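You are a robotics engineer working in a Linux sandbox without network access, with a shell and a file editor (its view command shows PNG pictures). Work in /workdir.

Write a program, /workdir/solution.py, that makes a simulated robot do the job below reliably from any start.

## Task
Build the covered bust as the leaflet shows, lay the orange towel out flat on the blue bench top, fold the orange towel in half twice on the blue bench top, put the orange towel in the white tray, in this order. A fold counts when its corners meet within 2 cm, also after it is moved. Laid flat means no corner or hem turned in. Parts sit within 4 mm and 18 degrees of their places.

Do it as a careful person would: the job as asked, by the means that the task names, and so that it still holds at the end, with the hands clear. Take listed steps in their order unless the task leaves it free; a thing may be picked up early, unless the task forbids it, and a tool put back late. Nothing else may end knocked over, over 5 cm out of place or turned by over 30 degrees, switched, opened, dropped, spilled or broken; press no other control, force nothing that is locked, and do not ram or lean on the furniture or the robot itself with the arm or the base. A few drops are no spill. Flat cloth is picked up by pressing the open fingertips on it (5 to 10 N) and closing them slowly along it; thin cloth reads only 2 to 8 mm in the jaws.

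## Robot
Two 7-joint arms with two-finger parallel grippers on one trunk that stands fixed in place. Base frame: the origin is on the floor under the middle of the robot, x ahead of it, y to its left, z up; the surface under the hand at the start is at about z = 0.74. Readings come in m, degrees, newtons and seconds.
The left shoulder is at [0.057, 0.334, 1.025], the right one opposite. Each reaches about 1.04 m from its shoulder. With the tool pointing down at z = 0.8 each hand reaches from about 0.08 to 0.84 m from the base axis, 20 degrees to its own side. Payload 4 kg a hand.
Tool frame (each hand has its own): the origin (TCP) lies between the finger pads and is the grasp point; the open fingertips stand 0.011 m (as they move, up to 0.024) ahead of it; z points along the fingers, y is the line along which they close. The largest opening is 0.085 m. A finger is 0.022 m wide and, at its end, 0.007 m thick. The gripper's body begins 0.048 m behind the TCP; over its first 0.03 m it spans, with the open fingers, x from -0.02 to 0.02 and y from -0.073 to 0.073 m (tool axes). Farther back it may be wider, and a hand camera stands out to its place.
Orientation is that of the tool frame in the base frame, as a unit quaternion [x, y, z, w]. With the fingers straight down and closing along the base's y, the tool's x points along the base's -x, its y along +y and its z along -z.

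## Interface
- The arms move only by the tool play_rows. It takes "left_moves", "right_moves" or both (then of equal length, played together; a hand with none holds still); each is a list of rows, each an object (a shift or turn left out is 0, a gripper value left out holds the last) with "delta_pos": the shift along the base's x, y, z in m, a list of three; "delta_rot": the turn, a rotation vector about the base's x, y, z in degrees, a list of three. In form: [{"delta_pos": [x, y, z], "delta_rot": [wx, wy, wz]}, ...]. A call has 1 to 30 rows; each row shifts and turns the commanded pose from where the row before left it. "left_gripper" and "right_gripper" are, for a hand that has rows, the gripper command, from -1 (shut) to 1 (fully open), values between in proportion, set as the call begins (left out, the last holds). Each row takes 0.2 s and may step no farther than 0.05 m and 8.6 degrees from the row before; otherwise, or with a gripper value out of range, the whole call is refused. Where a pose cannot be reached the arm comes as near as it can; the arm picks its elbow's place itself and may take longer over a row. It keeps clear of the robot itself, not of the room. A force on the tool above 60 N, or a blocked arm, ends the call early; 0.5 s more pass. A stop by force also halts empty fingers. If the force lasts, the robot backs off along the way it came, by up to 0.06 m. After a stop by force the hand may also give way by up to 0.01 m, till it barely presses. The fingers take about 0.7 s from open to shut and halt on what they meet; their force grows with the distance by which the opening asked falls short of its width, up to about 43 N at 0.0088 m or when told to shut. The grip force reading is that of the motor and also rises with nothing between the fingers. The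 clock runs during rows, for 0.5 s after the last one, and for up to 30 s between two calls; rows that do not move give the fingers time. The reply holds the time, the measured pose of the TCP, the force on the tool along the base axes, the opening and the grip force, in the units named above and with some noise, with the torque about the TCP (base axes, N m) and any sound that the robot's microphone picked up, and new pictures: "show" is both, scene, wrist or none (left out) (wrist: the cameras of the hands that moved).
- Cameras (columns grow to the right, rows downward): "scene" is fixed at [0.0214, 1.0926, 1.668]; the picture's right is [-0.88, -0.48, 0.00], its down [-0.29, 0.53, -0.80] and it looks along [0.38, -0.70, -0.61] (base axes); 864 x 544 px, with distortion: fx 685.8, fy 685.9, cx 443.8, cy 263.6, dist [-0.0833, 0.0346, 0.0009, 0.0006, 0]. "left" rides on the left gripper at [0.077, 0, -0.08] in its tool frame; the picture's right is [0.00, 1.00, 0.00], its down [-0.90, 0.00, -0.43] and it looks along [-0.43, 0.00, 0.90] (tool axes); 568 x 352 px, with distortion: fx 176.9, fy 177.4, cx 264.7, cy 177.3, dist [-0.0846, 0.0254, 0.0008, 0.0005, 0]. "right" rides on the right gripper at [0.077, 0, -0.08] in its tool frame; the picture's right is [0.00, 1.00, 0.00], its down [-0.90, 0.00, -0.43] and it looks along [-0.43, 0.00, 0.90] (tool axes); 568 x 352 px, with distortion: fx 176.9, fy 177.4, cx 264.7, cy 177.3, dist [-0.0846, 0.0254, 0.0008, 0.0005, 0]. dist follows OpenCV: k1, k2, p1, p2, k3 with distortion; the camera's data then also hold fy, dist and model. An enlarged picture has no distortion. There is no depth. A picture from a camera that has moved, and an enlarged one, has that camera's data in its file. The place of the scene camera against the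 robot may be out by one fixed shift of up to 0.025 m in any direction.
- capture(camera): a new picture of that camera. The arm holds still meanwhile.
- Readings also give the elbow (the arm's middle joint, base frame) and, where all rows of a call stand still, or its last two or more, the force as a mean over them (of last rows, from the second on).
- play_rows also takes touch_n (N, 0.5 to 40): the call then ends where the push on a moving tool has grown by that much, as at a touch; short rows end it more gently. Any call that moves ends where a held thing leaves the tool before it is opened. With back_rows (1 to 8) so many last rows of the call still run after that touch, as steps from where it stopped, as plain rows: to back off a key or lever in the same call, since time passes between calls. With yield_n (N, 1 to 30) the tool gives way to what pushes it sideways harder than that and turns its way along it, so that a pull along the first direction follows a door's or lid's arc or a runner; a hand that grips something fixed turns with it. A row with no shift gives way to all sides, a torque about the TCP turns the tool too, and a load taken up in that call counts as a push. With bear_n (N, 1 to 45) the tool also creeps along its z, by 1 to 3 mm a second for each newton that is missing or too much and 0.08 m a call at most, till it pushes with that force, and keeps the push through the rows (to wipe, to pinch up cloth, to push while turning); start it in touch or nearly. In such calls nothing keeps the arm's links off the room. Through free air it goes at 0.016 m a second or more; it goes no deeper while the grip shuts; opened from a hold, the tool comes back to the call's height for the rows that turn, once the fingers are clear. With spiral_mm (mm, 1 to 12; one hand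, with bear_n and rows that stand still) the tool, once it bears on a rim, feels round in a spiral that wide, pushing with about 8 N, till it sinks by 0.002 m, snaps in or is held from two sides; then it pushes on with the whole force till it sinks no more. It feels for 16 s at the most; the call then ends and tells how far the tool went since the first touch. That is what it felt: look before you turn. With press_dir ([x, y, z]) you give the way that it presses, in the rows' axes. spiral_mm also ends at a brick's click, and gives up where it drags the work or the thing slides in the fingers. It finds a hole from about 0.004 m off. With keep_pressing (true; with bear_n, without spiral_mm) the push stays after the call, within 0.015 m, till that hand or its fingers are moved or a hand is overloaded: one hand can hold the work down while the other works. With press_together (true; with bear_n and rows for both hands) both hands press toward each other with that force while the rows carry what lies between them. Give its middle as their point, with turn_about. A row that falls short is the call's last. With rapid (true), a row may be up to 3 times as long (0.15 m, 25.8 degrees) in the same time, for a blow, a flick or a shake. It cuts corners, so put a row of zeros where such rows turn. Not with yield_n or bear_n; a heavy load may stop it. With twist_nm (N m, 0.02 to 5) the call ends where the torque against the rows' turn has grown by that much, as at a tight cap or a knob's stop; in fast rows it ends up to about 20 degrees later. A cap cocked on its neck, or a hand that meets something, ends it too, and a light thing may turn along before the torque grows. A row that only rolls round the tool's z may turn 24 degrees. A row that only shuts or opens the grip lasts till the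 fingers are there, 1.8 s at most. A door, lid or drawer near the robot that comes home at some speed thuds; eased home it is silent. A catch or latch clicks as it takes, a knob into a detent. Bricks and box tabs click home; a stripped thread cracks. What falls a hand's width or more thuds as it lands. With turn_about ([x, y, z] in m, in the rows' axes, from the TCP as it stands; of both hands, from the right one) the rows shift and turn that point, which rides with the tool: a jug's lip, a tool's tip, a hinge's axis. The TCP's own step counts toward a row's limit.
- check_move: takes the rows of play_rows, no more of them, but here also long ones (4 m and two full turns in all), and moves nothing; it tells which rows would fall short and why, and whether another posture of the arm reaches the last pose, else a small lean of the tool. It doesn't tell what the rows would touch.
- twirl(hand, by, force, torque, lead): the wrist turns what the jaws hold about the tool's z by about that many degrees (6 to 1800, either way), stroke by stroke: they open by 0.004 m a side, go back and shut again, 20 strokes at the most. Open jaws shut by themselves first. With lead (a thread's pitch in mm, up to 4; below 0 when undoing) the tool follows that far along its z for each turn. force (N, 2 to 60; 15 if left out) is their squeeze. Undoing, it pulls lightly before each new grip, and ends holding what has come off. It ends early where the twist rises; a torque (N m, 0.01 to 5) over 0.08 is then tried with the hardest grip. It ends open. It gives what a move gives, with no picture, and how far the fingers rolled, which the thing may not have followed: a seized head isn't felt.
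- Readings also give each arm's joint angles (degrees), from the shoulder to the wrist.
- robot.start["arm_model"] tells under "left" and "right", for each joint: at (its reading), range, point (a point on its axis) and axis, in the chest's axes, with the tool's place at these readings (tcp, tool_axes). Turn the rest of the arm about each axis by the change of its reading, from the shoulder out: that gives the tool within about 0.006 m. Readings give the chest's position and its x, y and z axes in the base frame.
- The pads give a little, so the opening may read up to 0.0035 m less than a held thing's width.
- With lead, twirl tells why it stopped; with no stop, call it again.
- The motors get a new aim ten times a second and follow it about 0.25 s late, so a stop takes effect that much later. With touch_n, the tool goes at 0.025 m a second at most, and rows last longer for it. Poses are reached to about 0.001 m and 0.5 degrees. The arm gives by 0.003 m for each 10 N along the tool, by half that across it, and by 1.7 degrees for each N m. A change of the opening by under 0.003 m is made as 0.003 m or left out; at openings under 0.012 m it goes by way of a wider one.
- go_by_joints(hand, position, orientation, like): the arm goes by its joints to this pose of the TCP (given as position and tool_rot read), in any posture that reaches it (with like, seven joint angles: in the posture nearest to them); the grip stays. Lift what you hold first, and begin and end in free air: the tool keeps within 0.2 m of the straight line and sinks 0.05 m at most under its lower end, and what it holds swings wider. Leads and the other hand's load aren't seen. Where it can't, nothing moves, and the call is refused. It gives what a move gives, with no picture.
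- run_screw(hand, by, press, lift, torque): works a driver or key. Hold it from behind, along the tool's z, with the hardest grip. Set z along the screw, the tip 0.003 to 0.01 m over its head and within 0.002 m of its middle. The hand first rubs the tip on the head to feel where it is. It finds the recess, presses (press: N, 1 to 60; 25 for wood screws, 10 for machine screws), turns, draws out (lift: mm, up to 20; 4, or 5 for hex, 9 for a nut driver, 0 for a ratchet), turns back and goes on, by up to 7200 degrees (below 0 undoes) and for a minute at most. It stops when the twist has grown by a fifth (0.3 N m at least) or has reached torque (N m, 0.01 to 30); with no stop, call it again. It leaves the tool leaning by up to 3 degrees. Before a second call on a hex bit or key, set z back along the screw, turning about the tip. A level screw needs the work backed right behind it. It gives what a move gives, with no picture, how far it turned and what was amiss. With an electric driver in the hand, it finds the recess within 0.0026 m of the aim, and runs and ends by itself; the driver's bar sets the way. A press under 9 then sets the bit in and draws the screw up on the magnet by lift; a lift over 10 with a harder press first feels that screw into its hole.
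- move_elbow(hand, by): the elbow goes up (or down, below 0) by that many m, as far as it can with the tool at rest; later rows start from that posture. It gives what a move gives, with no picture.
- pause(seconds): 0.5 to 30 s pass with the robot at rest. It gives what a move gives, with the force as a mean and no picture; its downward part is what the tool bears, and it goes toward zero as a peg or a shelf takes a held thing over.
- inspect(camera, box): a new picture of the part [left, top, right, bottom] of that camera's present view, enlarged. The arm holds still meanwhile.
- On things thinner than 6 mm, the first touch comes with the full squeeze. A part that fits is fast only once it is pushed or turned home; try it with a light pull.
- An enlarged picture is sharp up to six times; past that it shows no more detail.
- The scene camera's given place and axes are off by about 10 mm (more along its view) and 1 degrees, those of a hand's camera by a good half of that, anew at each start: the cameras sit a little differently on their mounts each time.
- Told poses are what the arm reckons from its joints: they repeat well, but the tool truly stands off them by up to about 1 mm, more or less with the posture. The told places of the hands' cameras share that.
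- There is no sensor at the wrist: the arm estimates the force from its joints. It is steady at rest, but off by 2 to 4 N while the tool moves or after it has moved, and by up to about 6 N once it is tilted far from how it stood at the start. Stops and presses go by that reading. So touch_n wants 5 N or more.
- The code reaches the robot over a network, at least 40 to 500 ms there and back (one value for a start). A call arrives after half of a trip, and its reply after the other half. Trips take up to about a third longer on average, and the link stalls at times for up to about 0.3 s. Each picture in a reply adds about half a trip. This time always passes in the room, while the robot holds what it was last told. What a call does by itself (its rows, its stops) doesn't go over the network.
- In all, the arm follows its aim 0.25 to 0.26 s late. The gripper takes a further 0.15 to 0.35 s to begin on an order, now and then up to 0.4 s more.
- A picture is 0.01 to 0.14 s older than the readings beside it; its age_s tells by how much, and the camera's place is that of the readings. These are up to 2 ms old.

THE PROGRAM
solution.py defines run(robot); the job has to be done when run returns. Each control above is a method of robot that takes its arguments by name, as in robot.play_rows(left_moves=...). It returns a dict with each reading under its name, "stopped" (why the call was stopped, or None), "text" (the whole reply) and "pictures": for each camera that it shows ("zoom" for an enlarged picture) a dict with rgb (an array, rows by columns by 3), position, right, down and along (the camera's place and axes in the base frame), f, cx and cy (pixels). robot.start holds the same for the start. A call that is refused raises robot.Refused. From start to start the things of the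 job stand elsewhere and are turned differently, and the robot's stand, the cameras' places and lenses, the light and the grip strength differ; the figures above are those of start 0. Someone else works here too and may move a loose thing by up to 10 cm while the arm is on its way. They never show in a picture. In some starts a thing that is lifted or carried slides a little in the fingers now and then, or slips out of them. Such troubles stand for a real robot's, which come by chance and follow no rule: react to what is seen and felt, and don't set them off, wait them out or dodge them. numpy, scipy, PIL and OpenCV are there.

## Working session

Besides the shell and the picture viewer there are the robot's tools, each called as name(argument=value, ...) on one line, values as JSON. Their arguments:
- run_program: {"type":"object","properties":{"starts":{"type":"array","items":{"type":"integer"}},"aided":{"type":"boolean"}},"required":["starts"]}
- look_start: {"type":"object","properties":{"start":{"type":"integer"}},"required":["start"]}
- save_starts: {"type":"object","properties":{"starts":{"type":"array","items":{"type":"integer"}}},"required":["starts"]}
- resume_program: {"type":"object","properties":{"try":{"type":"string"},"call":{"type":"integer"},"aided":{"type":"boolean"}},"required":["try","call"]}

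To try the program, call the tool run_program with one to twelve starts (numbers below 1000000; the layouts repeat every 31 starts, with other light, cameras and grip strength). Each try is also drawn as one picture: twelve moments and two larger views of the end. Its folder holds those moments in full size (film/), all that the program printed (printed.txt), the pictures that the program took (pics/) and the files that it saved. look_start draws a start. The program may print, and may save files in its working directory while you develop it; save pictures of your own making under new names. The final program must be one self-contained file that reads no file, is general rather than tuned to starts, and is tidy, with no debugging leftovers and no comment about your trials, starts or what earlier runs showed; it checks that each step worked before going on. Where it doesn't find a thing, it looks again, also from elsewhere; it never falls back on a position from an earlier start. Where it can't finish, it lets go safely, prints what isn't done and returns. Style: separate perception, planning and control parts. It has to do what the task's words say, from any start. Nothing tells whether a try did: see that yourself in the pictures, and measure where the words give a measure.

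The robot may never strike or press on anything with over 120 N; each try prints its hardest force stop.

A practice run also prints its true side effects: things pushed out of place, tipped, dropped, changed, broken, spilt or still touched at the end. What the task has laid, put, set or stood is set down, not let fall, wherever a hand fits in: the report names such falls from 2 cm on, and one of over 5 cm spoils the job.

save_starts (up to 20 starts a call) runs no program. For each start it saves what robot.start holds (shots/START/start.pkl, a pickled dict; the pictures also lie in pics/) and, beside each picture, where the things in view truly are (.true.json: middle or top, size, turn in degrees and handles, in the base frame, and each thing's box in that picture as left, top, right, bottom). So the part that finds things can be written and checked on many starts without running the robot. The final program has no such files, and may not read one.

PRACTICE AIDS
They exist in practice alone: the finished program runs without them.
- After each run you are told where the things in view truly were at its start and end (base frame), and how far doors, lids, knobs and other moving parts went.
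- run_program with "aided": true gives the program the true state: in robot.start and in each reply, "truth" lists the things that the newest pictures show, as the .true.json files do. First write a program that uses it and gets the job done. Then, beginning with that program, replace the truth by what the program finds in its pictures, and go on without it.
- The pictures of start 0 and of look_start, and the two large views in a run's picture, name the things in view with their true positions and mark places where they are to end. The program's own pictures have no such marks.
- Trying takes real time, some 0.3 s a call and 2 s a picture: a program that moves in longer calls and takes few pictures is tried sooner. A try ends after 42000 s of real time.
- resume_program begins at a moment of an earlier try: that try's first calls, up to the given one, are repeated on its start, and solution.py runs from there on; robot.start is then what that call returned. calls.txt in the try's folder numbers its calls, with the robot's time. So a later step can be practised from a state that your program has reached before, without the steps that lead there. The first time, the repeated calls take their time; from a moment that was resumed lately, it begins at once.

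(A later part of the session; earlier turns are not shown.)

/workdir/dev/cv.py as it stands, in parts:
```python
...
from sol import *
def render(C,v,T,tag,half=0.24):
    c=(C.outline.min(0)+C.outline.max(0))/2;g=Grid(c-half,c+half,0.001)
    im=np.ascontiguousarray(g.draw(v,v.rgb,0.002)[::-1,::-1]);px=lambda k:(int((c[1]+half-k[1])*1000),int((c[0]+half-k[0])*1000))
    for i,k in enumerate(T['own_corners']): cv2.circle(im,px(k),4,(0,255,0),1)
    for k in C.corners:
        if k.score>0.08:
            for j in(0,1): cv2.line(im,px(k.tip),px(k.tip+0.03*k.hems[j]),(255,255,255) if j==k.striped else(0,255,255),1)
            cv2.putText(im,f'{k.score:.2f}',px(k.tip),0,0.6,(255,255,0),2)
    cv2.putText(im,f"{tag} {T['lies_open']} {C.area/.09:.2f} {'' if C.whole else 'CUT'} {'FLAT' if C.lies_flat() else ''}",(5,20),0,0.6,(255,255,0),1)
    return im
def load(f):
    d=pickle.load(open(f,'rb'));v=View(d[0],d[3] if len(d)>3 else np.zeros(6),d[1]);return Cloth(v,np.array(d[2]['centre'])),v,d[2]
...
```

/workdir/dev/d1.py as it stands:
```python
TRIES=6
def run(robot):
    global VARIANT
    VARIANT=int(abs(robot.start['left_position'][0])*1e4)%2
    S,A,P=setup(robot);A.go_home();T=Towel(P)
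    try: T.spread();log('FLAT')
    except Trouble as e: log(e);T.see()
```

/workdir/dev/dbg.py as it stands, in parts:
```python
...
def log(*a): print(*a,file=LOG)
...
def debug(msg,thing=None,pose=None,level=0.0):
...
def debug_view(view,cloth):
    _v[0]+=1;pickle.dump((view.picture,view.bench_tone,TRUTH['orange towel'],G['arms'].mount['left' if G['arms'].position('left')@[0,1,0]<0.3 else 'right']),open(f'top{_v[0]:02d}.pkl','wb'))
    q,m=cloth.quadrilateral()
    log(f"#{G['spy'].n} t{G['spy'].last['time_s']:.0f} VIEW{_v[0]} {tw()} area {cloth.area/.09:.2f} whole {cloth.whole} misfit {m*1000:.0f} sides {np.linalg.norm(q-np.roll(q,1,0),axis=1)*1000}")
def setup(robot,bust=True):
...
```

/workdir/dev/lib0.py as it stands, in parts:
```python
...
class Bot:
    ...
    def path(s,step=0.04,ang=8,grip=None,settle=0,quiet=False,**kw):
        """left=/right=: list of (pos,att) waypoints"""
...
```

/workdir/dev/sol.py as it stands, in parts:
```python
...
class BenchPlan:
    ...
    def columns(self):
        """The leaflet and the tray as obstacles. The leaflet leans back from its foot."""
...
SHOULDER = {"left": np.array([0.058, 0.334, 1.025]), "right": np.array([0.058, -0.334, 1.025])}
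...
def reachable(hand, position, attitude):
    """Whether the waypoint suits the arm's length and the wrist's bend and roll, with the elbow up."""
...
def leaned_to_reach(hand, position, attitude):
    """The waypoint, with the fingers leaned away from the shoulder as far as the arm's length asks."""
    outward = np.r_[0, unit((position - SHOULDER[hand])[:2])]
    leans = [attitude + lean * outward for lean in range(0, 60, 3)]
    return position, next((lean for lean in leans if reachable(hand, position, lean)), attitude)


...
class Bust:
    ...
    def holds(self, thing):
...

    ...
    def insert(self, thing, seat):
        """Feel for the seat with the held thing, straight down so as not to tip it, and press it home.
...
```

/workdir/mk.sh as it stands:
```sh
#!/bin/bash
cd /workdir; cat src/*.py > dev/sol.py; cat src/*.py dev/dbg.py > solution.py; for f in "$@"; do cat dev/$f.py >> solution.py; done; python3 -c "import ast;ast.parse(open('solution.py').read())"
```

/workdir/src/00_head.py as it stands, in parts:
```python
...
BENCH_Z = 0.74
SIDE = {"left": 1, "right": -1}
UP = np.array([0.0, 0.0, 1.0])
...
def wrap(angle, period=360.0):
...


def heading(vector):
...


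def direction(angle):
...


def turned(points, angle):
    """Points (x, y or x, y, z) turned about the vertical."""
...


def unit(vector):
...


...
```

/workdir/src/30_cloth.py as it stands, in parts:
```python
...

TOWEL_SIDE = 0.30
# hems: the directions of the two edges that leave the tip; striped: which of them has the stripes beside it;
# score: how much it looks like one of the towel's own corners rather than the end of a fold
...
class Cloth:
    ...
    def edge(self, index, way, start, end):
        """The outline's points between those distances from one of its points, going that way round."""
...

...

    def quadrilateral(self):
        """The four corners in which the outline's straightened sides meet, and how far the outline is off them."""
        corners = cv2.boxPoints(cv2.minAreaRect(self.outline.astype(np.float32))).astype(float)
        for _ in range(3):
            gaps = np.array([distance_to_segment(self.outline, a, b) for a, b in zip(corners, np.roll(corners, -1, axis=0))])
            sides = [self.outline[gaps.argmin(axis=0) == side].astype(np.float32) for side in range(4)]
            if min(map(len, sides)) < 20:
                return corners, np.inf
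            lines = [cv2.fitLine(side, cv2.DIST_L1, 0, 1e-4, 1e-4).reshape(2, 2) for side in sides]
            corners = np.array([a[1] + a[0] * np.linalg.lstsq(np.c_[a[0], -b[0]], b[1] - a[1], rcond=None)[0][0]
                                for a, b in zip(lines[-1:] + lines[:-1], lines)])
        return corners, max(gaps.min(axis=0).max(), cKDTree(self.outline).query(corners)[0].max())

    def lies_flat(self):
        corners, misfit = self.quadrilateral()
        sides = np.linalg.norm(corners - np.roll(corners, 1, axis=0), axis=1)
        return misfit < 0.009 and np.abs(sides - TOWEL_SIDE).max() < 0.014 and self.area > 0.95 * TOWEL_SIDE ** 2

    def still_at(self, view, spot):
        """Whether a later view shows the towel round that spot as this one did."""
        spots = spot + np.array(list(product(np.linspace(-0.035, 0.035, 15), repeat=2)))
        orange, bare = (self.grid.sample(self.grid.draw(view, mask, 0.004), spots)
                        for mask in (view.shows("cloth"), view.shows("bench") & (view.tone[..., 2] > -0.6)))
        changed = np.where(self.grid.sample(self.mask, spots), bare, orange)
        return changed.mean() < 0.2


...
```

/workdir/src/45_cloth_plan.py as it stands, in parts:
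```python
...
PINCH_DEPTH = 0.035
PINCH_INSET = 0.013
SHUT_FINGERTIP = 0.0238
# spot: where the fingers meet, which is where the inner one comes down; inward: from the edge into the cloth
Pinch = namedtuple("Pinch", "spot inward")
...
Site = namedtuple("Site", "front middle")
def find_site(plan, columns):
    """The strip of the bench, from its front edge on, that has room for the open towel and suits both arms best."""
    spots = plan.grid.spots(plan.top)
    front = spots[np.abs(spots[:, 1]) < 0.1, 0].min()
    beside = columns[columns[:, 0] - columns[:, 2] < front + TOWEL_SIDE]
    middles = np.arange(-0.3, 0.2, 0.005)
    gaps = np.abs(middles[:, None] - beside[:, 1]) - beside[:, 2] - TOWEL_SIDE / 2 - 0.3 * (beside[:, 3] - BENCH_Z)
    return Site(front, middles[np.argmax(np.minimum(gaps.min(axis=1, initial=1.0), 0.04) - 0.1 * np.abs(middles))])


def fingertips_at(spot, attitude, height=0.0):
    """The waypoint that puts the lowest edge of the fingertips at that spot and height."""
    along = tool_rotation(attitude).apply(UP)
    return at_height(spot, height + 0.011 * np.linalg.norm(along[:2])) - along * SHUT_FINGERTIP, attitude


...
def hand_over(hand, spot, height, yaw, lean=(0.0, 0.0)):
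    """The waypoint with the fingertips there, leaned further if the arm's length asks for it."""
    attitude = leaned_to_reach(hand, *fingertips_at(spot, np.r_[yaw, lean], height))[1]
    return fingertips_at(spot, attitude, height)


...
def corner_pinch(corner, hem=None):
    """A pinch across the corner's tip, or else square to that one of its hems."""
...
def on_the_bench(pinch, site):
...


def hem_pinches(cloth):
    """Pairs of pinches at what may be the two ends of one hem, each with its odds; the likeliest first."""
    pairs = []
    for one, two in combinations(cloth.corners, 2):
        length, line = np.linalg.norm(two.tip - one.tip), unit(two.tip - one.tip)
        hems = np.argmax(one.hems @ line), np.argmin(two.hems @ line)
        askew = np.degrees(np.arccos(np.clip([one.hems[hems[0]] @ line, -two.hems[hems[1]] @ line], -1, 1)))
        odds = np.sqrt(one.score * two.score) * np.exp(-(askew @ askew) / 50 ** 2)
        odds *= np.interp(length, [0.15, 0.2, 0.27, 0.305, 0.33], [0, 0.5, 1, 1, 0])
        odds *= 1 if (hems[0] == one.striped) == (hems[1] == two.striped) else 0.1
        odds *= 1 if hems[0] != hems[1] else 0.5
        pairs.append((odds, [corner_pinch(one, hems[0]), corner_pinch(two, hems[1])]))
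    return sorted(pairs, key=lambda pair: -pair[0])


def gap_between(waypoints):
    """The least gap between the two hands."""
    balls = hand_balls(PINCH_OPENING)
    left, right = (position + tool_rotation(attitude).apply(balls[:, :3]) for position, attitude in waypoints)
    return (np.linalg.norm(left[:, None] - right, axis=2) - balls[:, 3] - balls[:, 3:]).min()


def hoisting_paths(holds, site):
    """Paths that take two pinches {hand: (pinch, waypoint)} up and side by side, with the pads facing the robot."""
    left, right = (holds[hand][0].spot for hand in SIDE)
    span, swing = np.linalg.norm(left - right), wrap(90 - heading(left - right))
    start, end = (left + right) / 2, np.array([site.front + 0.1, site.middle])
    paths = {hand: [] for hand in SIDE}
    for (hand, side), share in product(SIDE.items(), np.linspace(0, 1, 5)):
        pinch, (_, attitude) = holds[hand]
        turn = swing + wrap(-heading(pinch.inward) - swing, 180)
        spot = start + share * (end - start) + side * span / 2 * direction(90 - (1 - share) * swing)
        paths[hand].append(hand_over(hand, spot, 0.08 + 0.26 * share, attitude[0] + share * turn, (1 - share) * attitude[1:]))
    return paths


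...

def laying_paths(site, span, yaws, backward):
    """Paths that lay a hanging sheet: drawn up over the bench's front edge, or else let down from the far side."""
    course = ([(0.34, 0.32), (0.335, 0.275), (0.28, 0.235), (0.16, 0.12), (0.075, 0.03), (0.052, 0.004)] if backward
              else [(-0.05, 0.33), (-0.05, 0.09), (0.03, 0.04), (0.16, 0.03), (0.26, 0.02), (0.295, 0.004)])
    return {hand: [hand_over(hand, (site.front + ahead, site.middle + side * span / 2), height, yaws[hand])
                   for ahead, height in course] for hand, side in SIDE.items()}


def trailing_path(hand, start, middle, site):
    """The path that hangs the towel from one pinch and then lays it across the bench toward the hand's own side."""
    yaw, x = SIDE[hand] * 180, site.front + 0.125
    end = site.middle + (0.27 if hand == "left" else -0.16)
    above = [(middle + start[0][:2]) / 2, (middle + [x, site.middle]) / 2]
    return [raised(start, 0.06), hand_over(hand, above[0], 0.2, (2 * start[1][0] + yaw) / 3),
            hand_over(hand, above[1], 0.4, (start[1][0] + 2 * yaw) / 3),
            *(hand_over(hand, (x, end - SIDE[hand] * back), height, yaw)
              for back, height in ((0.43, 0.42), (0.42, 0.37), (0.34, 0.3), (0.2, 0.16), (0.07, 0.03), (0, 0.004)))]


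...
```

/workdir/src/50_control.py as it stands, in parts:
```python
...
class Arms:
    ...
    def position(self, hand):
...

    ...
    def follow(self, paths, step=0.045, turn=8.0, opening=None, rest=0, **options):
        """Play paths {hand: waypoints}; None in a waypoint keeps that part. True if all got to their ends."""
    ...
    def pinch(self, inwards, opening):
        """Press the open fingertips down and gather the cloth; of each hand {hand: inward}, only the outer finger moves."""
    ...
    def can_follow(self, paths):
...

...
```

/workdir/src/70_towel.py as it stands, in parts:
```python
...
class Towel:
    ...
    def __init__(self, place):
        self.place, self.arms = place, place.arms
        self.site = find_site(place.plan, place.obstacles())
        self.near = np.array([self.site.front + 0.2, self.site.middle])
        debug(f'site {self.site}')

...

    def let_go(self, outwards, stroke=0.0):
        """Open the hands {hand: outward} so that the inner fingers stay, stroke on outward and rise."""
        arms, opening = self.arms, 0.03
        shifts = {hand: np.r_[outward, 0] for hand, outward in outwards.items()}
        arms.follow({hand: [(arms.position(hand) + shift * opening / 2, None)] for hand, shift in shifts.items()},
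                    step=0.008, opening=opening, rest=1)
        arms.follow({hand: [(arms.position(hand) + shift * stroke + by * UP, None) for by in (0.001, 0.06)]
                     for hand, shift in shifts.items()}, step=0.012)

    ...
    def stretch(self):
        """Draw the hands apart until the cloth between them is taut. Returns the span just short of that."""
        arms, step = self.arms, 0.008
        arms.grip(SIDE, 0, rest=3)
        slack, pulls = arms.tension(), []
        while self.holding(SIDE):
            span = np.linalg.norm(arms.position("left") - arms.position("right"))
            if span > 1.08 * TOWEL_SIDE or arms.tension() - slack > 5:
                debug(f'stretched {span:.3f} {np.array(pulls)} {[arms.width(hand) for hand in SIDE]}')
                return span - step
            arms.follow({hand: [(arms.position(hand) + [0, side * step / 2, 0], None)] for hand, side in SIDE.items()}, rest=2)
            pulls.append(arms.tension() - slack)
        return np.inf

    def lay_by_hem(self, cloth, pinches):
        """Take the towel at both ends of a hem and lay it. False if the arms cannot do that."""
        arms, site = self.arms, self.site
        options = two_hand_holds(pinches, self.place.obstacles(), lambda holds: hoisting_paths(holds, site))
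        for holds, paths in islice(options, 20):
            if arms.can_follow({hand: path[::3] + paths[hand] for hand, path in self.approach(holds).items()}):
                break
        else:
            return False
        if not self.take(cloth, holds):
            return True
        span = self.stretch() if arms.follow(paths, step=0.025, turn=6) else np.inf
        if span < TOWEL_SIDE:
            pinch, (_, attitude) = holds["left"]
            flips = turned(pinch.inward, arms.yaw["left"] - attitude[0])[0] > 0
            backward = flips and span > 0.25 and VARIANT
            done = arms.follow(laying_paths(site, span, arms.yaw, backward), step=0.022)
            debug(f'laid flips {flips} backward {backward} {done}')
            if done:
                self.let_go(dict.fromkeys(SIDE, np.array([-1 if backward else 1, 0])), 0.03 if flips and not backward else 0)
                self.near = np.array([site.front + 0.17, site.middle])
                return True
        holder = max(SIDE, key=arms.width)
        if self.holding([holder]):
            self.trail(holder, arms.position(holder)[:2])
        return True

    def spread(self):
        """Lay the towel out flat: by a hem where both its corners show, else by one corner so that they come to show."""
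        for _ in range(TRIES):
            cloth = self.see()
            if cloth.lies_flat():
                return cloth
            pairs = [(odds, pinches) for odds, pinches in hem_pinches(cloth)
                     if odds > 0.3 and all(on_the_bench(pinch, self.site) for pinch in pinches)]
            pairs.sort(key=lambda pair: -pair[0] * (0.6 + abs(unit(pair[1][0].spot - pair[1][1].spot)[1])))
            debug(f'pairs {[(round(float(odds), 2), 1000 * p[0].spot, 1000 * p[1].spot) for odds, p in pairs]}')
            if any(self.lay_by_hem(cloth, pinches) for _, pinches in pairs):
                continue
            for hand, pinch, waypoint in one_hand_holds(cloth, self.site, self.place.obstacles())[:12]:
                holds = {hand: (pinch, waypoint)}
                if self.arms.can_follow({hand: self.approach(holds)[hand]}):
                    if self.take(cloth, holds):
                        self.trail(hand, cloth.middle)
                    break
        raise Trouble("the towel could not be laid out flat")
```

```bash
cd /workdir && python3 - <<'EOF'
def sub(p,*pairs):
    s=open(p).read()
    for a,b in pairs:
        if isinstance(a,tuple): i=s.index(a[0]);j=s.index(a[1],i);s=s[:i]+b+s[j:]
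        else:
            assert a in s,a
            s=s.replace(a,b)
    open(p,'w').write(s)
open('tools/ed.py','w').write('''def sub(p,*pairs):
    p='/workdir/'+p;s=open(p).read()
    for a,b in pairs:
        if isinstance(a,tuple): i=s.index(a[0]);j=s.index(a[1],i) if a[1] else len(s);s=s[:i]+b+s[j:]
        else:
            assert a in s,a
            s=s.replace(a,b)
    open(p,'w').write(s)
''')
sub('src/30_cloth.py',("TOWEL_SIDE = 0.30\n","TOWEL_WIDTH, TOWEL_LENGTH = 0.275, 0.38  # the stripes run beside the short hems\n"),
(("        sides = np.linalg.norm(corners - np.roll","    def still_at"),'''        sides = np.sort(np.linalg.norm(corners - np.roll(corners, 1, axis=0), axis=1))
        return misfit < 0.009 and np.abs(sides - np.repeat([TOWEL_WIDTH, TOWEL_LENGTH], 2)).max() < 0.014

'''),
("    def quadrilateral(self):",'''    def hem_from(self, corner, hem):
        """The outline from the corner on for as long as it runs smoothly, and so still is that hem."""
        index = np.linalg.norm(self.outline - corner.tip, axis=1).argmin()
        points = self.edge(index, 1 - 2 * hem, 0, TOWEL_WIDTH)[::6]
        ways = np.array([heading(b - a) for a, b in zip(points, points[3:])]) - heading(corner.hems[hem])
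        kinks = (np.abs(wrap(ways[3:] - ways[:-3])) > 28) | (np.abs(wrap(ways[3:])) > 45)
        return points[:np.argmax(np.r_[kinks, True]) + 4]

    def quadrilateral(self):'''))
sub('src/45_cloth_plan.py',
(("    beside = columns[columns","def fingertips_at"),'''    beside = columns[columns[:, 0] - columns[:, 2] < front + TOWEL_WIDTH + 0.02]
    middles = np.arange(-0.3, 0.2, 0.005)
    gaps = np.abs(middles[:, None] - beside[:, 1]) - beside[:, 2] - TOWEL_LENGTH / 2 - 0.2 * (beside[:, 3] - BENCH_Z)
    return Site(front, middles[np.argmax(np.minimum(gaps.min(axis=1, initial=1.0), 0.04) - 0.1 * np.abs(middles))])


'''),
("    attitude = leaned_to_reach(hand, *fingertips_at(spot, np.r_[yaw, lean], height))[1]","""    azimuth = heading(spot - SHOULDER[hand][:2])
    yaw = azimuth + SIDE[hand] * np.clip(SIDE[hand] * (yaw - azimuth), 20, 305)
    attitude = leaned_to_reach(hand, *fingertips_at(spot, np.r_[yaw, lean], height))[1]"""),
(("def hem_pinches","def gap_between"),'''def hem_pinches(cloth):
    """Pairs of pinches on what may be one hem, each with its worth: at both its corners, or at one and farther along."""
    pairs = []
    for one, two in combinations(cloth.corners, 2):
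        length, line = np.linalg.norm(two.tip - one.tip), unit(two.tip - one.tip)
        hems = np.argmax(one.hems @ line), np.argmin(two.hems @ line)
        askew = np.degrees(np.arccos(np.clip([one.hems[hems[0]] @ line, -two.hems[hems[1]] @ line], -1, 1)))
        short = hems[0] == one.striped, hems[1] == two.striped
        full = TOWEL_WIDTH if short[0] else TOWEL_LENGTH
        worth = (np.sqrt(one.score * two.score) * np.exp(-(askew @ askew) / 50 ** 2)
                 * np.interp(length / full, [0.5, 0.7, 0.9, 1.04, 1.1], [0, 0.6, 1, 1, 0])
                 * (0.1 if short[0] != short[1] else 0.8 if short[0] else 1) * (1 if hems[0] != hems[1] else 0.5))
        pairs.append((worth, [corner_pinch(one, hems[0]), corner_pinch(two, hems[1])]))
    for corner, hem in product(cloth.corners, (0, 1)):
        points = cloth.hem_from(corner, hem)
        length = np.linalg.norm(points[-1] - corner.tip)
        if length > 0.14:
            first = corner_pinch(corner, hem)
            inward = turned(unit(points[-1] - points[-6]), 90)
            inward *= np.sign(inward @ first.inward)
            worth = corner.score * np.interp(length, [0.14, 0.25], [0.28, 0.38])
            pairs.append((worth, [first, Pinch(points[-3] + PINCH_DEPTH * inward, inward)]))
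    return pairs


'''),
("0.08 + 0.26 * share","0.08 + 0.24 * share"),
(("def laying_paths","def trailing_path"),'''def forward_paths(site, span, yaws):
    """Paths that lay a hanging sheet by drawing it up over the bench's front edge."""
    end = HEM_MARGIN + TOWEL_WIDTH - PINCH_DEPTH
    course = [(-0.05, 0.28), (-0.05, 0.09), (0.03, 0.04), (0.14, 0.03), (end - 0.03, 0.02), (end, 0.005)]
    return {hand: [hand_over(hand, np.array([site.front + ahead, site.middle + side * span / 2]), height, yaws[hand])
                   for ahead, height in course] for hand, side in SIDE.items()}


def sideways_paths(site, span, yaws, swing, way, lean):
    """Paths that swing a hanging sheet round by that angle and lay it across the bench, toward that side of y."""
    x = site.front + HEM_MARGIN + PINCH_INSET + max(span, 0.2) / 2
    course = [(0.5, -0.08, 0.37), (0.9, -0.17, 0.37), (1, -0.18, 0.33), (1, -0.11, 0.27), (1, 0, 0.16), (1, 0.12, 0.03), (1, 0.165, 0.005)]
    return {hand: [hand_over(hand, [x, site.middle + way * ahead] + side * span / 2 * direction(90 + share * swing),
                             height, yaws[hand] + share * swing, (0, -side * share * lean))
                   for share, ahead, height in course] for hand, side in SIDE.items()}


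'''),
("PINCH_INSET = 0.013\n","PINCH_INSET = 0.013\nHEM_MARGIN = 0.025\n"),
("((0.43, 0.42), (0.42, 0.37), (0.34, 0.3), (0.2, 0.16), (0.07, 0.03), (0, 0.004))","((0.43, 0.45), (0.42, 0.4), (0.35, 0.32), (0.2, 0.16), (0.07, 0.03), (0, 0.005))"))
sub('src/70_towel.py',
("1.08 * TOWEL_SIDE","1.04 * TOWEL_LENGTH"),
(("    def let_go","    def trail"),'''    def let_go(self, outwards):
        """Open the hands {hand: outward} so that the inner fingers stay, stroke the pinched fold out and rise."""
        arms, opening, stroke = self.arms, 0.024, 0.035
        shifts = {hand: np.r_[outward, 0] for hand, outward in outwards.items()}
        arms.follow({hand: [(arms.position(hand) + shift * opening / 2, None)] for hand, shift in shifts.items()},
                    step=0.008, opening=opening, rest=1)
        arms.follow({hand: [(arms.position(hand) + shift * stroke + by * UP, None) for by in (0, 0.06)]
                     for hand, shift in shifts.items()}, step=0.01)

'''),
(("        if span < TOWEL_SIDE:","        holder = max("),'''        pinch, (_, attitude) = holds["left"]
        inward = turned(pinch.inward, arms.yaw["left"] - attitude[0])
        if span < TOWEL_LENGTH and self.lay(span, inward):
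            return True
'''),
("    def lay_by_hem",'''    def lay(self, span, inward):
        """Lay the sheet that hangs between the hands, with its long side across the bench."""
        arms, site = self.arms, self.site
        paths, outward = forward_paths(site, span, arms.yaw), np.array([1, 0])
        if span < 0.8 * TOWEL_LENGTH:
            options = sorted(product((90, -90, 65, -65), (1, -1), (15, 30, 40)),
                             key=lambda o: o[2] - abs(o[0]) + 20 * o[1] * turned(inward, o[0])[1] - 3 * o[1])
            for swing, way, lean in options:
                sideways = sideways_paths(site, span, arms.yaw, swing, way, lean)
                if all(reachable(hand, *waypoint) for hand in SIDE for waypoint in sideways[hand]) and arms.can_follow(sideways):
                    paths, outward = sideways, np.array([0, way])
                    debug(f'sideways {swing} {way} {lean} #{options.index((swing, way, lean))}')
                    break
        done = arms.follow(paths, step=0.022, turn=6)
        debug(f'laid inward {inward} outward {outward} {done}')
        if done:
            self.let_go(dict.fromkeys(SIDE, outward))
            self.near = np.array([site.front + 0.16, site.middle])
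        return done

    def lay_by_hem'''),
(("            pairs = [(odds, pinches)","            if any(self.lay_by_hem"),'''            pairs = sorted(((worth, pinches) for worth, pinches in hem_pinches(cloth)
                            if worth > 0.15 and all(on_the_bench(pinch, self.site) for pinch in pinches)),
                           key=lambda pair: 0.5 * (pair[1][0].spot[0] + pair[1][1].spot[0]) - pair[0])
            debug(f'pairs {[(round(float(odds), 2), np.round(1000 * np.r_[p[0].spot, p[1].spot]).astype(int).tolist()) for odds, p in pairs[:3]]}')
'''),
("self.site.front + 0.2, self.site.middle","self.site.front + 0.22, self.site.middle"))
sub('dev/dbg.py',("cloth.area/.09","cloth.area/.1045"))
sub('dev/cv.py',("C.area/.09","C.area/.1045"),("half=0.24","half=0.25"))
open('tools/tlog.sh','w').write('''#!/bin/bash
# towel part of the logs: tlog.sh RUN starts...
r=$1;shift;for s in "$@"; do echo "== $s"; f=/workdir/runs/${r}_start$s/log.txt; (grep -q "BUST DONE" $f && sed -n '/BUST DONE/,$p' $f || cat $f) | sed 's/| w .*//; s/array//g; s/np.float64//g; s/  */ /g; s/-0\\. /0 /g; s/whole True //' | sed "${KEEP:+;}$([ -z "$KEEP" ] && echo 's/ \\[\\[0.*\\]\\] open/ open/')" | grep -v "pairs \\[\\]\\| site " | cut -c1-${W:-170}; done
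''')
EOF
chmod +x tools/tlog.sh; sed -i 's/^TRIES=6/TRIES=5/' dev/d1.py; ./mk.sh d1; cat > /tmp/x.py <<'EOF'
import sys,glob;sys.path.insert(0,'/workdir/dev')
from cv import *
for f in sorted(glob.glob('runs/022*/top*.pkl')):
    C,v,T=load(f);K=np.array(T['own_corners'])[:,:2]
    P=sorted(hem_pinches(C),key=lambda p:-p[0])[:3]
    print(f[9:16],f[-6:-4],[(round(float(w),2),[int(np.linalg.norm(K-p.spot,axis=1).argmin()) if np.linalg.norm(K-p.spot,axis=1).min()<0.05 else '-' for p in ps],int(1000*np.linalg.norm(ps[0].spot-ps[1].spot))) for w,ps in P if w>0.15])
EOF
python3 /tmp/x.py
```

```text
start12 01 [(0.28, [3, 0], 145), (0.28, [3, '-'], 130)]
start12 02 [(0.48, [2, 3], 214), (0.46, [3, 0], 347), (0.34, [2, '-'], 178)]
start12 03 []
start12 04 []
start12 05 [(0.26, [1, '-'], 219), (0.23, [1, '-'], 145)]
start12 06 [(0.33, ['-', '-'], 234)]
start12 07 [(0.5, [0, 2], 345), (0.4, [2, 1], 322), (0.31, [2, 1], 327)]
start3/ 01 [(0.3, [3, '-'], 122)]
start3/ 02 [(0.53, [2, 3], 226), (0.35, [2, '-'], 192), (0.31, [3, 2], 213)]
start3/ 03 [(0.31, [2, '-'], 236), (0.28, [2, '-'], 192)]
start3/ 04 [(0.33, [1, 2], 346), (0.27, [1, '-'], 222), (0.18, [1, 2], 347)]
start3/ 05 [(0.56, [3, 0], 310), (0.51, [3, 0], 311), (0.26, ['-', '-'], 166)]
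start3/ 06 [(0.29, [1, 3], 168)]
start3/ 07 [(0.26, [2, 0], 351), (0.26, [2, '-'], 238), (0.24, [3, '-'], 132)]
start5/ 01 []
start5/ 02 [(0.32, [3, 0], 217), (0.3, [3, 2], 182), (0.24, [1, '-'], 105)]
start5/ 03 [(0.25, [1, 0], 140), (0.19, [1, 0], 167), (0.17, ['-', '-'], 229)]
start5/ 04 [(0.26, [1, 0], 182), (0.22, [1, 0], 158), (0.22, ['-', '-'], 229)]
start5/ 05 [(0.18, [2, '-'], 238)]
start5/ 06 [(0.31, [1, '-'], 220), (0.25, ['-', '-'], 174)]
start5/ 07 [(0.36, [2, '-'], 231), (0.25, ['-', 3], 354), (0.23, ['-', 3], 354)]
```

run_program(starts=[1,3,5,7,12], aided=true)

```text
start 1: the program ran to its end; ended at 411 s after 283 calls; force stops 0; side effects: none; picture: runs/023_start1/film.png
truly, at the start (base frame, m): walnut plinth middle [0.424, 0.153, 0.761], turned -116.0 degrees; grey bust neck middle [0.521, 0.388, 0.772], turned -122.0 degrees; grey bust head middle [0.532, 0.096, 0.773], turned 123.0 degrees; clear dust cover middle [0.708, 0.323, 0.825], turned -138.0 degrees; orange towel middle [0.571, -0.214, 0.759], its own corners [[0.532, -0.182, 0.741], [0.63, -0.111, 0.754], [0.62, -0.21, 0.769], [0.516, -0.348, 0.741]], 30% lying open; blue bench top top [0.72, -0.15, 0.74], turned -90.0 degrees; white tray top [0.56, -0.52, 0.744], turned -90.0 degrees; bust stand middle [0.665, 0.14, 0.757], turned -90.0 degrees; white tray middle [0.56, -0.52, 0.755], turned -90.0 degrees; leaflet middle [0.876, -0.218, 0.873], turned -78.0 degrees
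truly, at the end (base frame, m): walnut plinth middle [0.664, 0.121, 0.783], turned -101.0 degrees; grey bust neck middle [0.663, 0.128, 0.816], turned -98.0 degrees; grey bust head middle [0.666, 0.156, 0.863], turned -98.0 degrees; clear dust cover middle [0.674, 0.16, 0.841], turned -147.0 degrees; orange towel middle [0.435, -0.069, 0.729], its own corners [[0.358, -0.139, 0.599], [0.409, -0.034, 0.741], [0.609, 0.012, 0.741], [0.54, -0.175, 0.741]], 61% lying open; blue bench top top [0.72, -0.15, 0.74], turned -90.0 degrees; white tray top [0.561, -0.527, 0.744], turned -89.0 degrees

start 3: the program ran to its end; ended at 303 s after 191 calls; force stops 0; side effects: none; picture: runs/023_start3/film.png
truly, at the start (base frame, m): walnut plinth middle [0.504, 0.395, 0.761], turned -114.0 degrees; grey bust neck middle [0.469, 0.294, 0.772], turned 137.0 degrees; grey bust head middle [0.494, 0.187, 0.773], turned 116.0 degrees; clear dust cover middle [0.636, 0.362, 0.825], turned -97.0 degrees; orange towel middle [0.568, -0.152, 0.757], its own corners [[0.524, -0.119, 0.741], [0.623, -0.063, 0.752], [0.652, -0.154, 0.789], [0.509, -0.29, 0.741]], 34% lying open; blue bench top top [0.72, -0.1, 0.74], turned -90.0 degrees; white tray top [0.56, -0.47, 0.744], turned -90.0 degrees; bust stand middle [0.665, 0.19, 0.757], turned -90.0 degrees; white tray middle [0.56, -0.47, 0.755], turned -90.0 degrees; leaflet middle [0.859, -0.215, 0.873], turned -96.0 degrees
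truly, at the end (base frame, m): walnut plinth middle [0.665, 0.168, 0.781], turned -90.0 degrees; grey bust neck middle [0.664, 0.174, 0.814], turned -90.0 degrees; grey bust head middle [0.664, 0.2, 0.863], turned -90.0 degrees; clear dust cover middle [0.666, 0.19, 0.839], turned -97.0 degrees; orange towel middle [0.54, -0.127, 0.742], its own corners [[0.411, 0.064, 0.742], [0.655, 0.05, 0.741], [0.645, -0.316, 0.741], [0.404, -0.309, 0.742]], 95% lying open; blue bench top top [0.72, -0.1, 0.74], turned -90.0 degrees; white tray top [0.56, -0.476, 0.744], turned -89.0 degrees

start 5: the program ran to its end; ended at 470 s after 302 calls; force stops 0; side effects: none; picture: runs/023_start5/film.png
truly, at the start (base frame, m): walnut plinth middle [0.495, 0.329, 0.761], turned -165.0 degrees; grey bust neck middle [0.598, 0.328, 0.772], turned -34.0 degrees; grey bust head middle [0.536, 0.19, 0.773], turned 81.0 degrees; clear dust cover middle [0.644, 0.464, 0.825], turned -102.0 degrees; orange towel middle [0.654, -0.065, 0.758], its own corners [[0.619, -0.019, 0.741], [0.747, 0.034, 0.756], [0.72, -0.073, 0.77], [0.588, -0.175, 0.741]], 32% lying open; blue bench top top [0.77, -0.05, 0.74], turned -90.0 degrees; white tray top [0.61, -0.42, 0.744], turned -90.0 degrees; bust stand middle [0.715, 0.24, 0.757], turned -90.0 degrees; white tray middle [0.61, -0.42, 0.755], turned -90.0 degrees; leaflet middle [0.903, -0.102, 0.873], turned -82.0 degrees
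truly, at the end (base frame, m): walnut plinth middle [0.716, 0.217, 0.781], turned -90.0 degrees; grey bust neck middle [0.716, 0.222, 0.814], turned -90.0 degrees; grey bust head middle [0.715, 0.247, 0.863], turned -90.0 degrees; clear dust cover middle [0.714, 0.239, 0.839], turned -104.0 degrees; orange towel middle [0.596, -0.071, 0.741], its own corners [[0.472, 0.121, 0.741], [0.735, 0.096, 0.744], [0.695, -0.259, 0.741], [0.455, -0.251, 0.741]], 98% lying open; blue bench top top [0.77, -0.05, 0.74], turned -90.0 degrees; white tray top [0.611, -0.426, 0.744], turned -89.0 degrees

start 7: the program crashed; ended at 439 s after 296 calls; force stops 0; side effects: bu cover on the floor; picture: runs/023_start7/film.png
truly, at the start (base frame, m): walnut plinth middle [0.468, 0.316, 0.761], turned -23.0 degrees; grey bust neck middle [0.47, 0.124, 0.772], turned 58.0 degrees; grey bust head middle [0.375, 0.281, 0.773], turned 15.0 degrees; clear dust cover middle [0.48, 0.551, 0.825], turned -32.0 degrees; orange towel middle [0.527, -0.008, 0.758], its own corners [[0.485, 0.047, 0.742], [0.625, 0.079, 0.754], [0.577, -0.034, 0.746], [0.442, -0.11, 0.741]], 31% lying open; blue bench top top [0.67, 0.05, 0.74], turned -90.0 degrees; white tray top [0.51, -0.32, 0.744], turned -90.0 degrees; bust stand middle [0.615, 0.34, 0.757], turned -90.0 degrees; white tray middle [0.51, -0.32, 0.755], turned -90.0 degrees
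truly, at the end (base frame, m): walnut plinth middle [0.615, 0.317, 0.781], turned -90.0 degrees; grey bust neck middle [0.615, 0.322, 0.814], turned -91.0 degrees; grey bust head middle [0.615, 0.347, 0.863], turned -92.0 degrees; clear dust cover middle [0.432, 0.752, 0.064], turned -159.0 degrees; orange towel middle [0.527, -0.008, 0.758], its own corners [[0.485, 0.047, 0.742], [0.625, 0.079, 0.754], [0.577, -0.034, 0.746], [0.442, -0.11, 0.741]], 31% lying open; blue bench top top [0.67, 0.05, 0.74], turned -90.0 degrees; white tray top [0.51, -0.32, 0.744], turned -90.0 degrees; white tray middle [0.51, -0.32, 0.755], turned -90.0 degrees; bust stand middle [0.615, 0.34, 0.757], turned -90.0 degrees
Traceback (most recent call last):
  File "solution.py", line 1716, in run
    S,A,P=setup(robot);A.go_home();T=Towel(P)
          ~~~~~^^^^^^^
  File "solution.py", line 1709, in setup
    if bust: Bust(P).build()
             ~~~~~~~~~~~~~^^
  File "solution.py", line 1266, in build
    self.add(self.order[len(built)], goal)
    ~~~~~~~~^^^^^^^^^^^^^^^^^^^^^^^^^^^^^^
  File "solution.py", line 1339, in add
    self.locate(thing)
    ~~~~~~~~~~~^^^^^^^
  File "solution.py", line 1299, in locate
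    raise Trouble(f"the {thing.name} was not found upright")
<run_path>.Trouble: the cover was not found upright

start 12: the program ran to its end; ended at 535 s after 260 calls; force stops 0; side effects: none; picture: runs/023_start12/film.png
truly, at the start (base frame, m): walnut plinth middle [0.419, 0.492, 0.761], turned -64.0 degrees; grey bust neck middle [0.528, 0.168, 0.772], turned 89.0 degrees; grey bust head middle [0.481, 0.315, 0.773], turned -29.0 degrees; clear dust cover middle [0.592, 0.48, 0.825], turned -163.0 degrees; orange towel middle [0.557, -0.023, 0.758], its own corners [[0.512, 0.022, 0.741], [0.629, 0.066, 0.753], [0.609, -0.052, 0.789], [0.476, -0.15, 0.741]], 32% lying open; blue bench top top [0.67, 0.0, 0.74], turned -90.0 degrees; white tray top [0.51, -0.37, 0.744], turned -90.0 degrees; bust stand middle [0.615, 0.29, 0.757], turned -90.0 degrees
truly, at the end (base frame, m): walnut plinth middle [0.614, 0.293, 0.784], turned -93.0 degrees; grey bust neck middle [0.615, 0.303, 0.816], turned -95.0 degrees; grey bust head middle [0.617, 0.336, 0.861], turned -94.0 degrees; clear dust cover middle [0.616, 0.337, 0.843], turned -169.0 degrees; orange towel middle [0.392, 0.047, 0.728], its own corners [[0.549, 0.183, 0.741], [0.532, -0.072, 0.764], [0.306, -0.068, 0.612], [0.365, 0.041, 0.742]], 65% lying open; blue bench top top [0.67, 0.0, 0.74], turned -90.0 degrees; white tray top [0.51, -0.37, 0.744], turned -90.0 degrees; bust stand middle [0.616, 0.313, 0.757], turned -93.0 degrees
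```

```bash
cd /workdir; grep -A4 "sight cover" runs/023_start7/log.txt | cut -c1-120 | head -6; grep -c LOST runs/023*/log.txt; tools/tlog.sh 023 1 3 5 12; python3 dev/cv.py 6 0.55 runs/023_start{1,5,12,3}/top*.pkl
```

```text
#190 t324 sight cover true-est [0.9 2.1] z 0 yaw 0.0 tilt 0 | w 85.1 F [-0.2, -0.8, 0.8] j7 132
#190 t324 grasp [45.  0.  0.] gap 0.136 | w 85.1 F [-0.2, -0.8, 0.8] j7 132
#192 t328 bare cover 0.00 | w 59.9 F [-0.4, -0.9, -0.4] j7 166
#195 t334 gripped | w 27.5 F [-0.6, -0.7, 2.7] j7 166
  STOP 336.2 stopped in row 6 (left hand): the held thing left the tool
--
runs/023_start1/log.txt:0
runs/023_start12/log.txt:0
runs/023_start3/log.txt:0
runs/023_start5/log.txt:0
runs/023_start7/log.txt:2
== 1
#137 BUST DONE
#142 t212 VIEW1 open 0.3 top 0.8 area 0.28 misfit 44 sides [144.6 221.8 166.2 185.8]
#142 t212 pairs [(0.27, [517, -308, 638, -259])] 
#152 t224 pinched [('right', ([-205.1, 0 , 0. ]), 0.0024, ([ 0.5, -0.4, 1.4]))] 
#156 t240 trailed right True 0.0024 
#160 t246 VIEW2 open 0.69 top 0.768 area 0.67 misfit 33 sides [180.7 375. 295.6 303.3]
#160 t246 pairs [(0.36, [402, -1, 559, -161])] 
#169 t259 pinched [('left', ([134.1, 0 , 0. ]), 0.0027, ([ 1.1, -0.8, 1.8])), ('right', ([-226., -0., 0.]), 0.0024, ([1.6, 1.3, 1.9]))] 
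#172 t266 stretched 0.232 [5.3] [0.0027, 0.0024] 
#173 t266 sideways 90 1 15 #0 
#175 t275 laid inward [-1. -0.] outward [0 1] True 
#179 t283 VIEW3 open 0.86 top 0.769 area 0.80 whole False misfit 27 sides [263.9 316.2 273.6 312.1]
#181 t285 VIEW4 open 0.86 top 0.769 area 0.83 whole False misfit 31 sides [264.2 351.1 278. 299.3]
#183 t287 VIEW5 open 0.86 top 0.769 area 0.84 misfit 51 sides [265. 387.7 285.9 293.7]
#183 t287 pairs [(0.6, [405, -220, 419, 7]), (0.31, [405, -220, 417, 5]), (0.26, [419, 7, 404, -211])] 
#192 t301 pinched [('left', ([89.5, 0. , 0. ]), 0.0024, ([ 0.2, -2.4, 6.2])), ('right', ([-278.9, 0. , 0. ]), 0.0027, ([0.9, 0.4, 1.6]))] 
#195 t307 stretched 0.233 [8.2] [0.0024, 0.0024] 
#196 t307 sideways -90 1 15 #0 
#198 t317 laid inward [1. 0.] outward [0 1] True 
#202 t325 VIEW6 open 0.88 top 0.767 area 0.87 misfit 32 sides [356.7 280. 347.3 247.6]
#202 t325 pairs [(0.35, [623, -287, 428, -267]), (0.29, [623, -287, 399, -271]), (0.37, [599, -307, 604, -79])] 
#252 t345 pinched [('left', ([273.8, 0. , 0 ]), 0.0024, ([ 1.5, -1.3, 1.6])), ('right', ([-95.4, 0 , 0 ]), 0.0027, ([2.1, 0.2, 1.6]))] 
#256 t353 stretched 0.241 [ 1.9 10.4] [0.0024, 0.0027] 
#257 t353 sideways 90 1 15 #0 
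#259 t362 laid inward [-1. 0.2] outward [0 1] True 
#264 t373 VIEW7 open 0.65 top 0.776 area 0.66 misfit 35 sides [250.9 279. 261.6 283.1]
#264 t373 pairs [(0.32, [626, 1, 423, 2]), (0.3, [606, 23, 600, -159])] 
#273 t387 pinched [('left', ([5.7, 8. , 0.8]), 0.0041, ([0.9, 0.8, 2.9])), ('right', ([-180., 16., 0.]), 0.0027, ([1.5, 2.1, 1. ]))] 
#276 t395 stretched 0.206 [6.6] [0.0044, 0.0024] 
#277 t395 sideways 90 1 15 #0 
#279 t404 laid inward [-0.4 -0.9] outward [0 1] True 
the towel could not be laid out flat
#283 t411 VIEW8 open 0.61 top 0.771 area 0.58 misfit 33 sides [256.2 218.6 255.2 267.4]
== 3
#143 BUST DONE
#148 t221 VIEW1 open 0.34 top 0.793 area 0.33 misfit 28 sides [120.7 227.7 183.3 226.7]
#148 t221 pairs [(0.29, [520, -251, 638, -221])] 
#158 t234 pinched [('right', ([-217.3, 0 , 0. ]), 0.0027, ([0.4, 0.1, 1.8]))] 
#162 t250 trailed right True 0.0027 
#166 t257 VIEW2 open 0.73 top 0.767 area 0.72 whole False misfit 20 sides [172.1 385.6 263.1 326.7]
#168 t259 VIEW3 open 0.73 top 0.767 area 0.72 misfit 19 sides [171.9 383.7 262.5 326.9]
#168 t259 pairs [(0.79, [438, 43, 642, -181]), (0.56, [639, -151, 469, -320]), (0.29, [438, 43, 519, -73])] 
#177 t274 pinched [('left', ([126.9, 0 , 0. ]), 0.0027, ([ 0.5, -0.9, 2.1])), ('right', ([-37.8, 0. , 0 ]), 0.0024, ([0.9, 0. , 2.1]))] 
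#185 t286 stretched 0.351 [1.8 0.9 0.9 1.5 1.4 5.8] [0.0027, 0.0024] 
#187 t294 laid inward [-1. 0.] outward [1 0] True 
#191 t303 VIEW4 open 0.95 top 0.758 area 0.94 misfit 9 sides [374.7 262.9 368.4 263.2]
FLAT
== 5
#138 BUST DONE
#143 t237 VIEW1 open 0.32 top 0.803 area 0.31 misfit 45 sides [211.5 160. 192.2 177.5]
#153 t253 pinched [('right', ([-222.7, 0 , 0. ]), 0.0028, ([1. , 0.3, 2.2]))] 
#157 t269 trailed right True 0.0028 
#161 t276 VIEW2 open 0.4 top 0.794 area 0.39 misfit 118 sides [141.9 494.5 281.4 195.4]
#161 t276 pairs [(0.47, [580, -70, 530, -282]), (0.31, [580, -70, 537, -264]), (0.2, [530, -282, 579, -84])] 
#171 t295 pinched [('left', ([261.6, -2.3, -15.8]), 0.0025, ([ 2.6, -0.9, 0.9])), ('right', ([-294.6, -10. , -21.8]), 0.0015, ([ 2.6, -0.8, 4. ]))] 
#175 t303 stretched 0.230 [4.2 9.8] [0.0025, 0.0015] 
#176 t303 sideways 90 1 15 #0 
#178 t313 laid inward [-1. 0.] outward [0 1] True 
#183 t325 VIEW3 open 0.94 top 0.757 area 0.93 misfit 39 sides [347.2 282.2 375.4 261.1]
#183 t325 pairs [(0.59, [669, -237, 422, -205]), (0.37, [669, -237, 438, -207]), (0.37, [645, -256, 671, -25])] 
#233 t353 pinched [('left', ([266.2, -0.5, -8. ]), 0.0025, ([ 1.9, -0.6, 0.3])), ('right', ([-95.5, 0 , 0 ]), 0.0025, ([1.2, 0.8, 1.7]))] 
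#236 t360 stretched 0.239 [6.9] [0.0025, 0.0025] 
#237 t360 sideways 90 1 15 #0 
#239 t370 laid inward [-1. 0.] outward [0 1] True 
#244 t382 VIEW4 open 0.67 top 0.772 area 0.68 misfit 25 sides [252. 288.8 261.2 263.4]
#244 t382 pairs [(0.72, [641, -115, 663, 116]), (0.36, [665, -94, 445, -73]), (0.32, [682, 94, 456, 121])] 
#253 t398 pinched [('left', ([82.3, 0. , 0. ]), 0.0028, ([ 1.8, -1.2, 2.3])), ('right', ([-274.2, 0. , 0. ]), 0.0025, ([ 1.8, -1. , 1.9]))] 
#256 t404 stretched 0.237 [6.8] [0.0028, 0.0025] 
#257 t404 sideways 90 1 15 #0 
#259 t415 laid inward [-1. -0.] outward [0 1] True 
#263 t423 VIEW5 open 0.94 top 0.756 area 0.93 misfit 34 sides [272.8 349.4 278. 364.6]
#263 t423 pairs [(0.5, [698, -192, 468, -203]), (0.48, [674, -215, 660, 122]), (0.34, [698, -192, 493, -199])] 
#292 t444 pinched [('left', ([117. , -3.6, 7.1]), 0.0059, ([ 3.3, -0.2, 3.8])), ('right', ([-95., -0., -0.]), 0.0025, ([1.2, 0.1, 1.8]))] 
#296 t452 stretched 0.350 [2.9 7.5] [0.0028, 0.0025] 
#298 t460 laid inward [-1. 0.] outward [1 0] True 
the towel could not be laid out flat
#302 t469 VIEW6 open 0.98 top 0.758 area 0.97 misfit 16 sides [375.4 267.4 370.6 276.3]
== 12
#131 BUST DONE
#136 t249 VIEW1 open 0.32 top 0.795 area 0.32 misfit 28 sides [107.9 249. 188.7 220.6]
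#136 t249 pairs [(0.28, [513, -134, 502, 11]), (0.28, [490, -112, 620, -103])] 
#152 t272 pinched [('left', ([174.3, 8. , -0.8]), 0.0025, ([ 1.3, -2.5, 1.9])), ('right', ([ 0.7, 16. , 0.2]), 0.0025, ([ 0.8, -0.3, 1.1]))] 
#155 t281 stretched 0.126 [7.] [0.0025, 0.0032] 
#156 t281 sideways 90 1 15 #0 
#158 t291 laid inward [-1. 0.1] outward [0 1] False 
#162 t312 trailed left True 0.0025 
#166 t319 VIEW2 open 0.39 top 0.774 area 0.38 misfit 21 sides [255.1 167.7 355.3 128.3]
#166 t319 pairs [(0.34, [491, 239, 385, 26])] 
#175 t338 pinched [('left', ([62.5, 0. , 0. ]), 0.0025, ([ 1.9, -1.7, 2.1])), ('right', ([-110.1, 0 , 0 ]), 0.0036, ([0.2, 0.1, 5. ]))] 
#192 t367 stretched 0.359 [ 0.8 -1.4 0.7 -0.3 0.2 -0.5 0.6 -0.1 0.1 1.6 -0.3 2.3 2.5 3.6 5.2] [0.0025, 0.0029] 
#194 t376 laid inward [-1. 0.] outward [1 0] True 
#198 t385 VIEW3 open 0.64 top 0.784 area 0.64 misfit 38 sides [354.4 311.4 168.1 310.7]
#198 t385 pairs [(0.19, [374, -58, 515, -239]), (0.2, [370, -96, 556, 57])] 
#207 t404 pinched [('left', ([219.8, 0 , 0 ]), 0.0025, ([ 1. , 0 , 1.6])), ('right', ([-128.6, 0 , 0 ]), 0.0025, ([0.5, 1. , 1.6]))] 
#211 t413 stretched 0.252 [ 4.9 13.4] [0.0025, 0.0025] 
#212 t413 sideways -90 1 15 #0 
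#214 t424 laid inward [ 1. -0.] outward [0 1] True 
#218 t433 VIEW4 open 0.78 top 0.782 area 0.74 whole False misfit 21 sides [307. 284. 289.9 237. ]
#220 t437 VIEW5 open 0.78 top 0.782 area 0.76 misfit 23 sides [283.6 287.6 240.2 324.4]
#220 t437 pairs [(0.56, [386, -90, 382, 158]), (0.32, [386, -90, 381, 146]), (0.26, [382, 158, 384, -77])] 
#230 t458 pinched [('left', ([75.7, 0. , 0. ]), 0.0025, ([-0.2, -0.4, 1.9])), ('right', ([-269.5, 0 , 0. ]), 0.0025, ([-0.9, 0.9, 1.6]))] 
#233 t465 stretched 0.256 [6.1] [0.0021, 0.0025] 
#234 t465 sideways -90 1 15 #0 
#236 t477 laid inward [ 1. -0.] outward [0 1] True 
#240 t486 VIEW6 open 0.96 top 0.763 area 0.95 misfit 10 sides [348.7 277.7 377.7 271.7]
#240 t486 pairs [(0.24, [369, 195, 355, 19]), (0.32, [345, 174, 598, 153]), (0.28, [345, 174, 574, 150])] 
#250 t507 pinched [('left', ([265.7, 0 , 0 ]), 0.0036, ([-0.5, -0.5, 1.7])), ('right', ([-106.7, 0 , 0 ]), 0.0025, ([-0.3, 1.8, 1.5]))] 
#253 t514 stretched 0.180 [10.8] [0.0036, 0.0025] 
#254 t514 sideways -90 1 15 #0 
#256 t525 laid inward [ 1. -0.] outward [0 1] True 
the towel could not be laid out flat
#260 t534 VIEW7 open 0.65 top 0.764 area 0.63 misfit 26 sides [254.7 249.6 271.7 258. ]
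```

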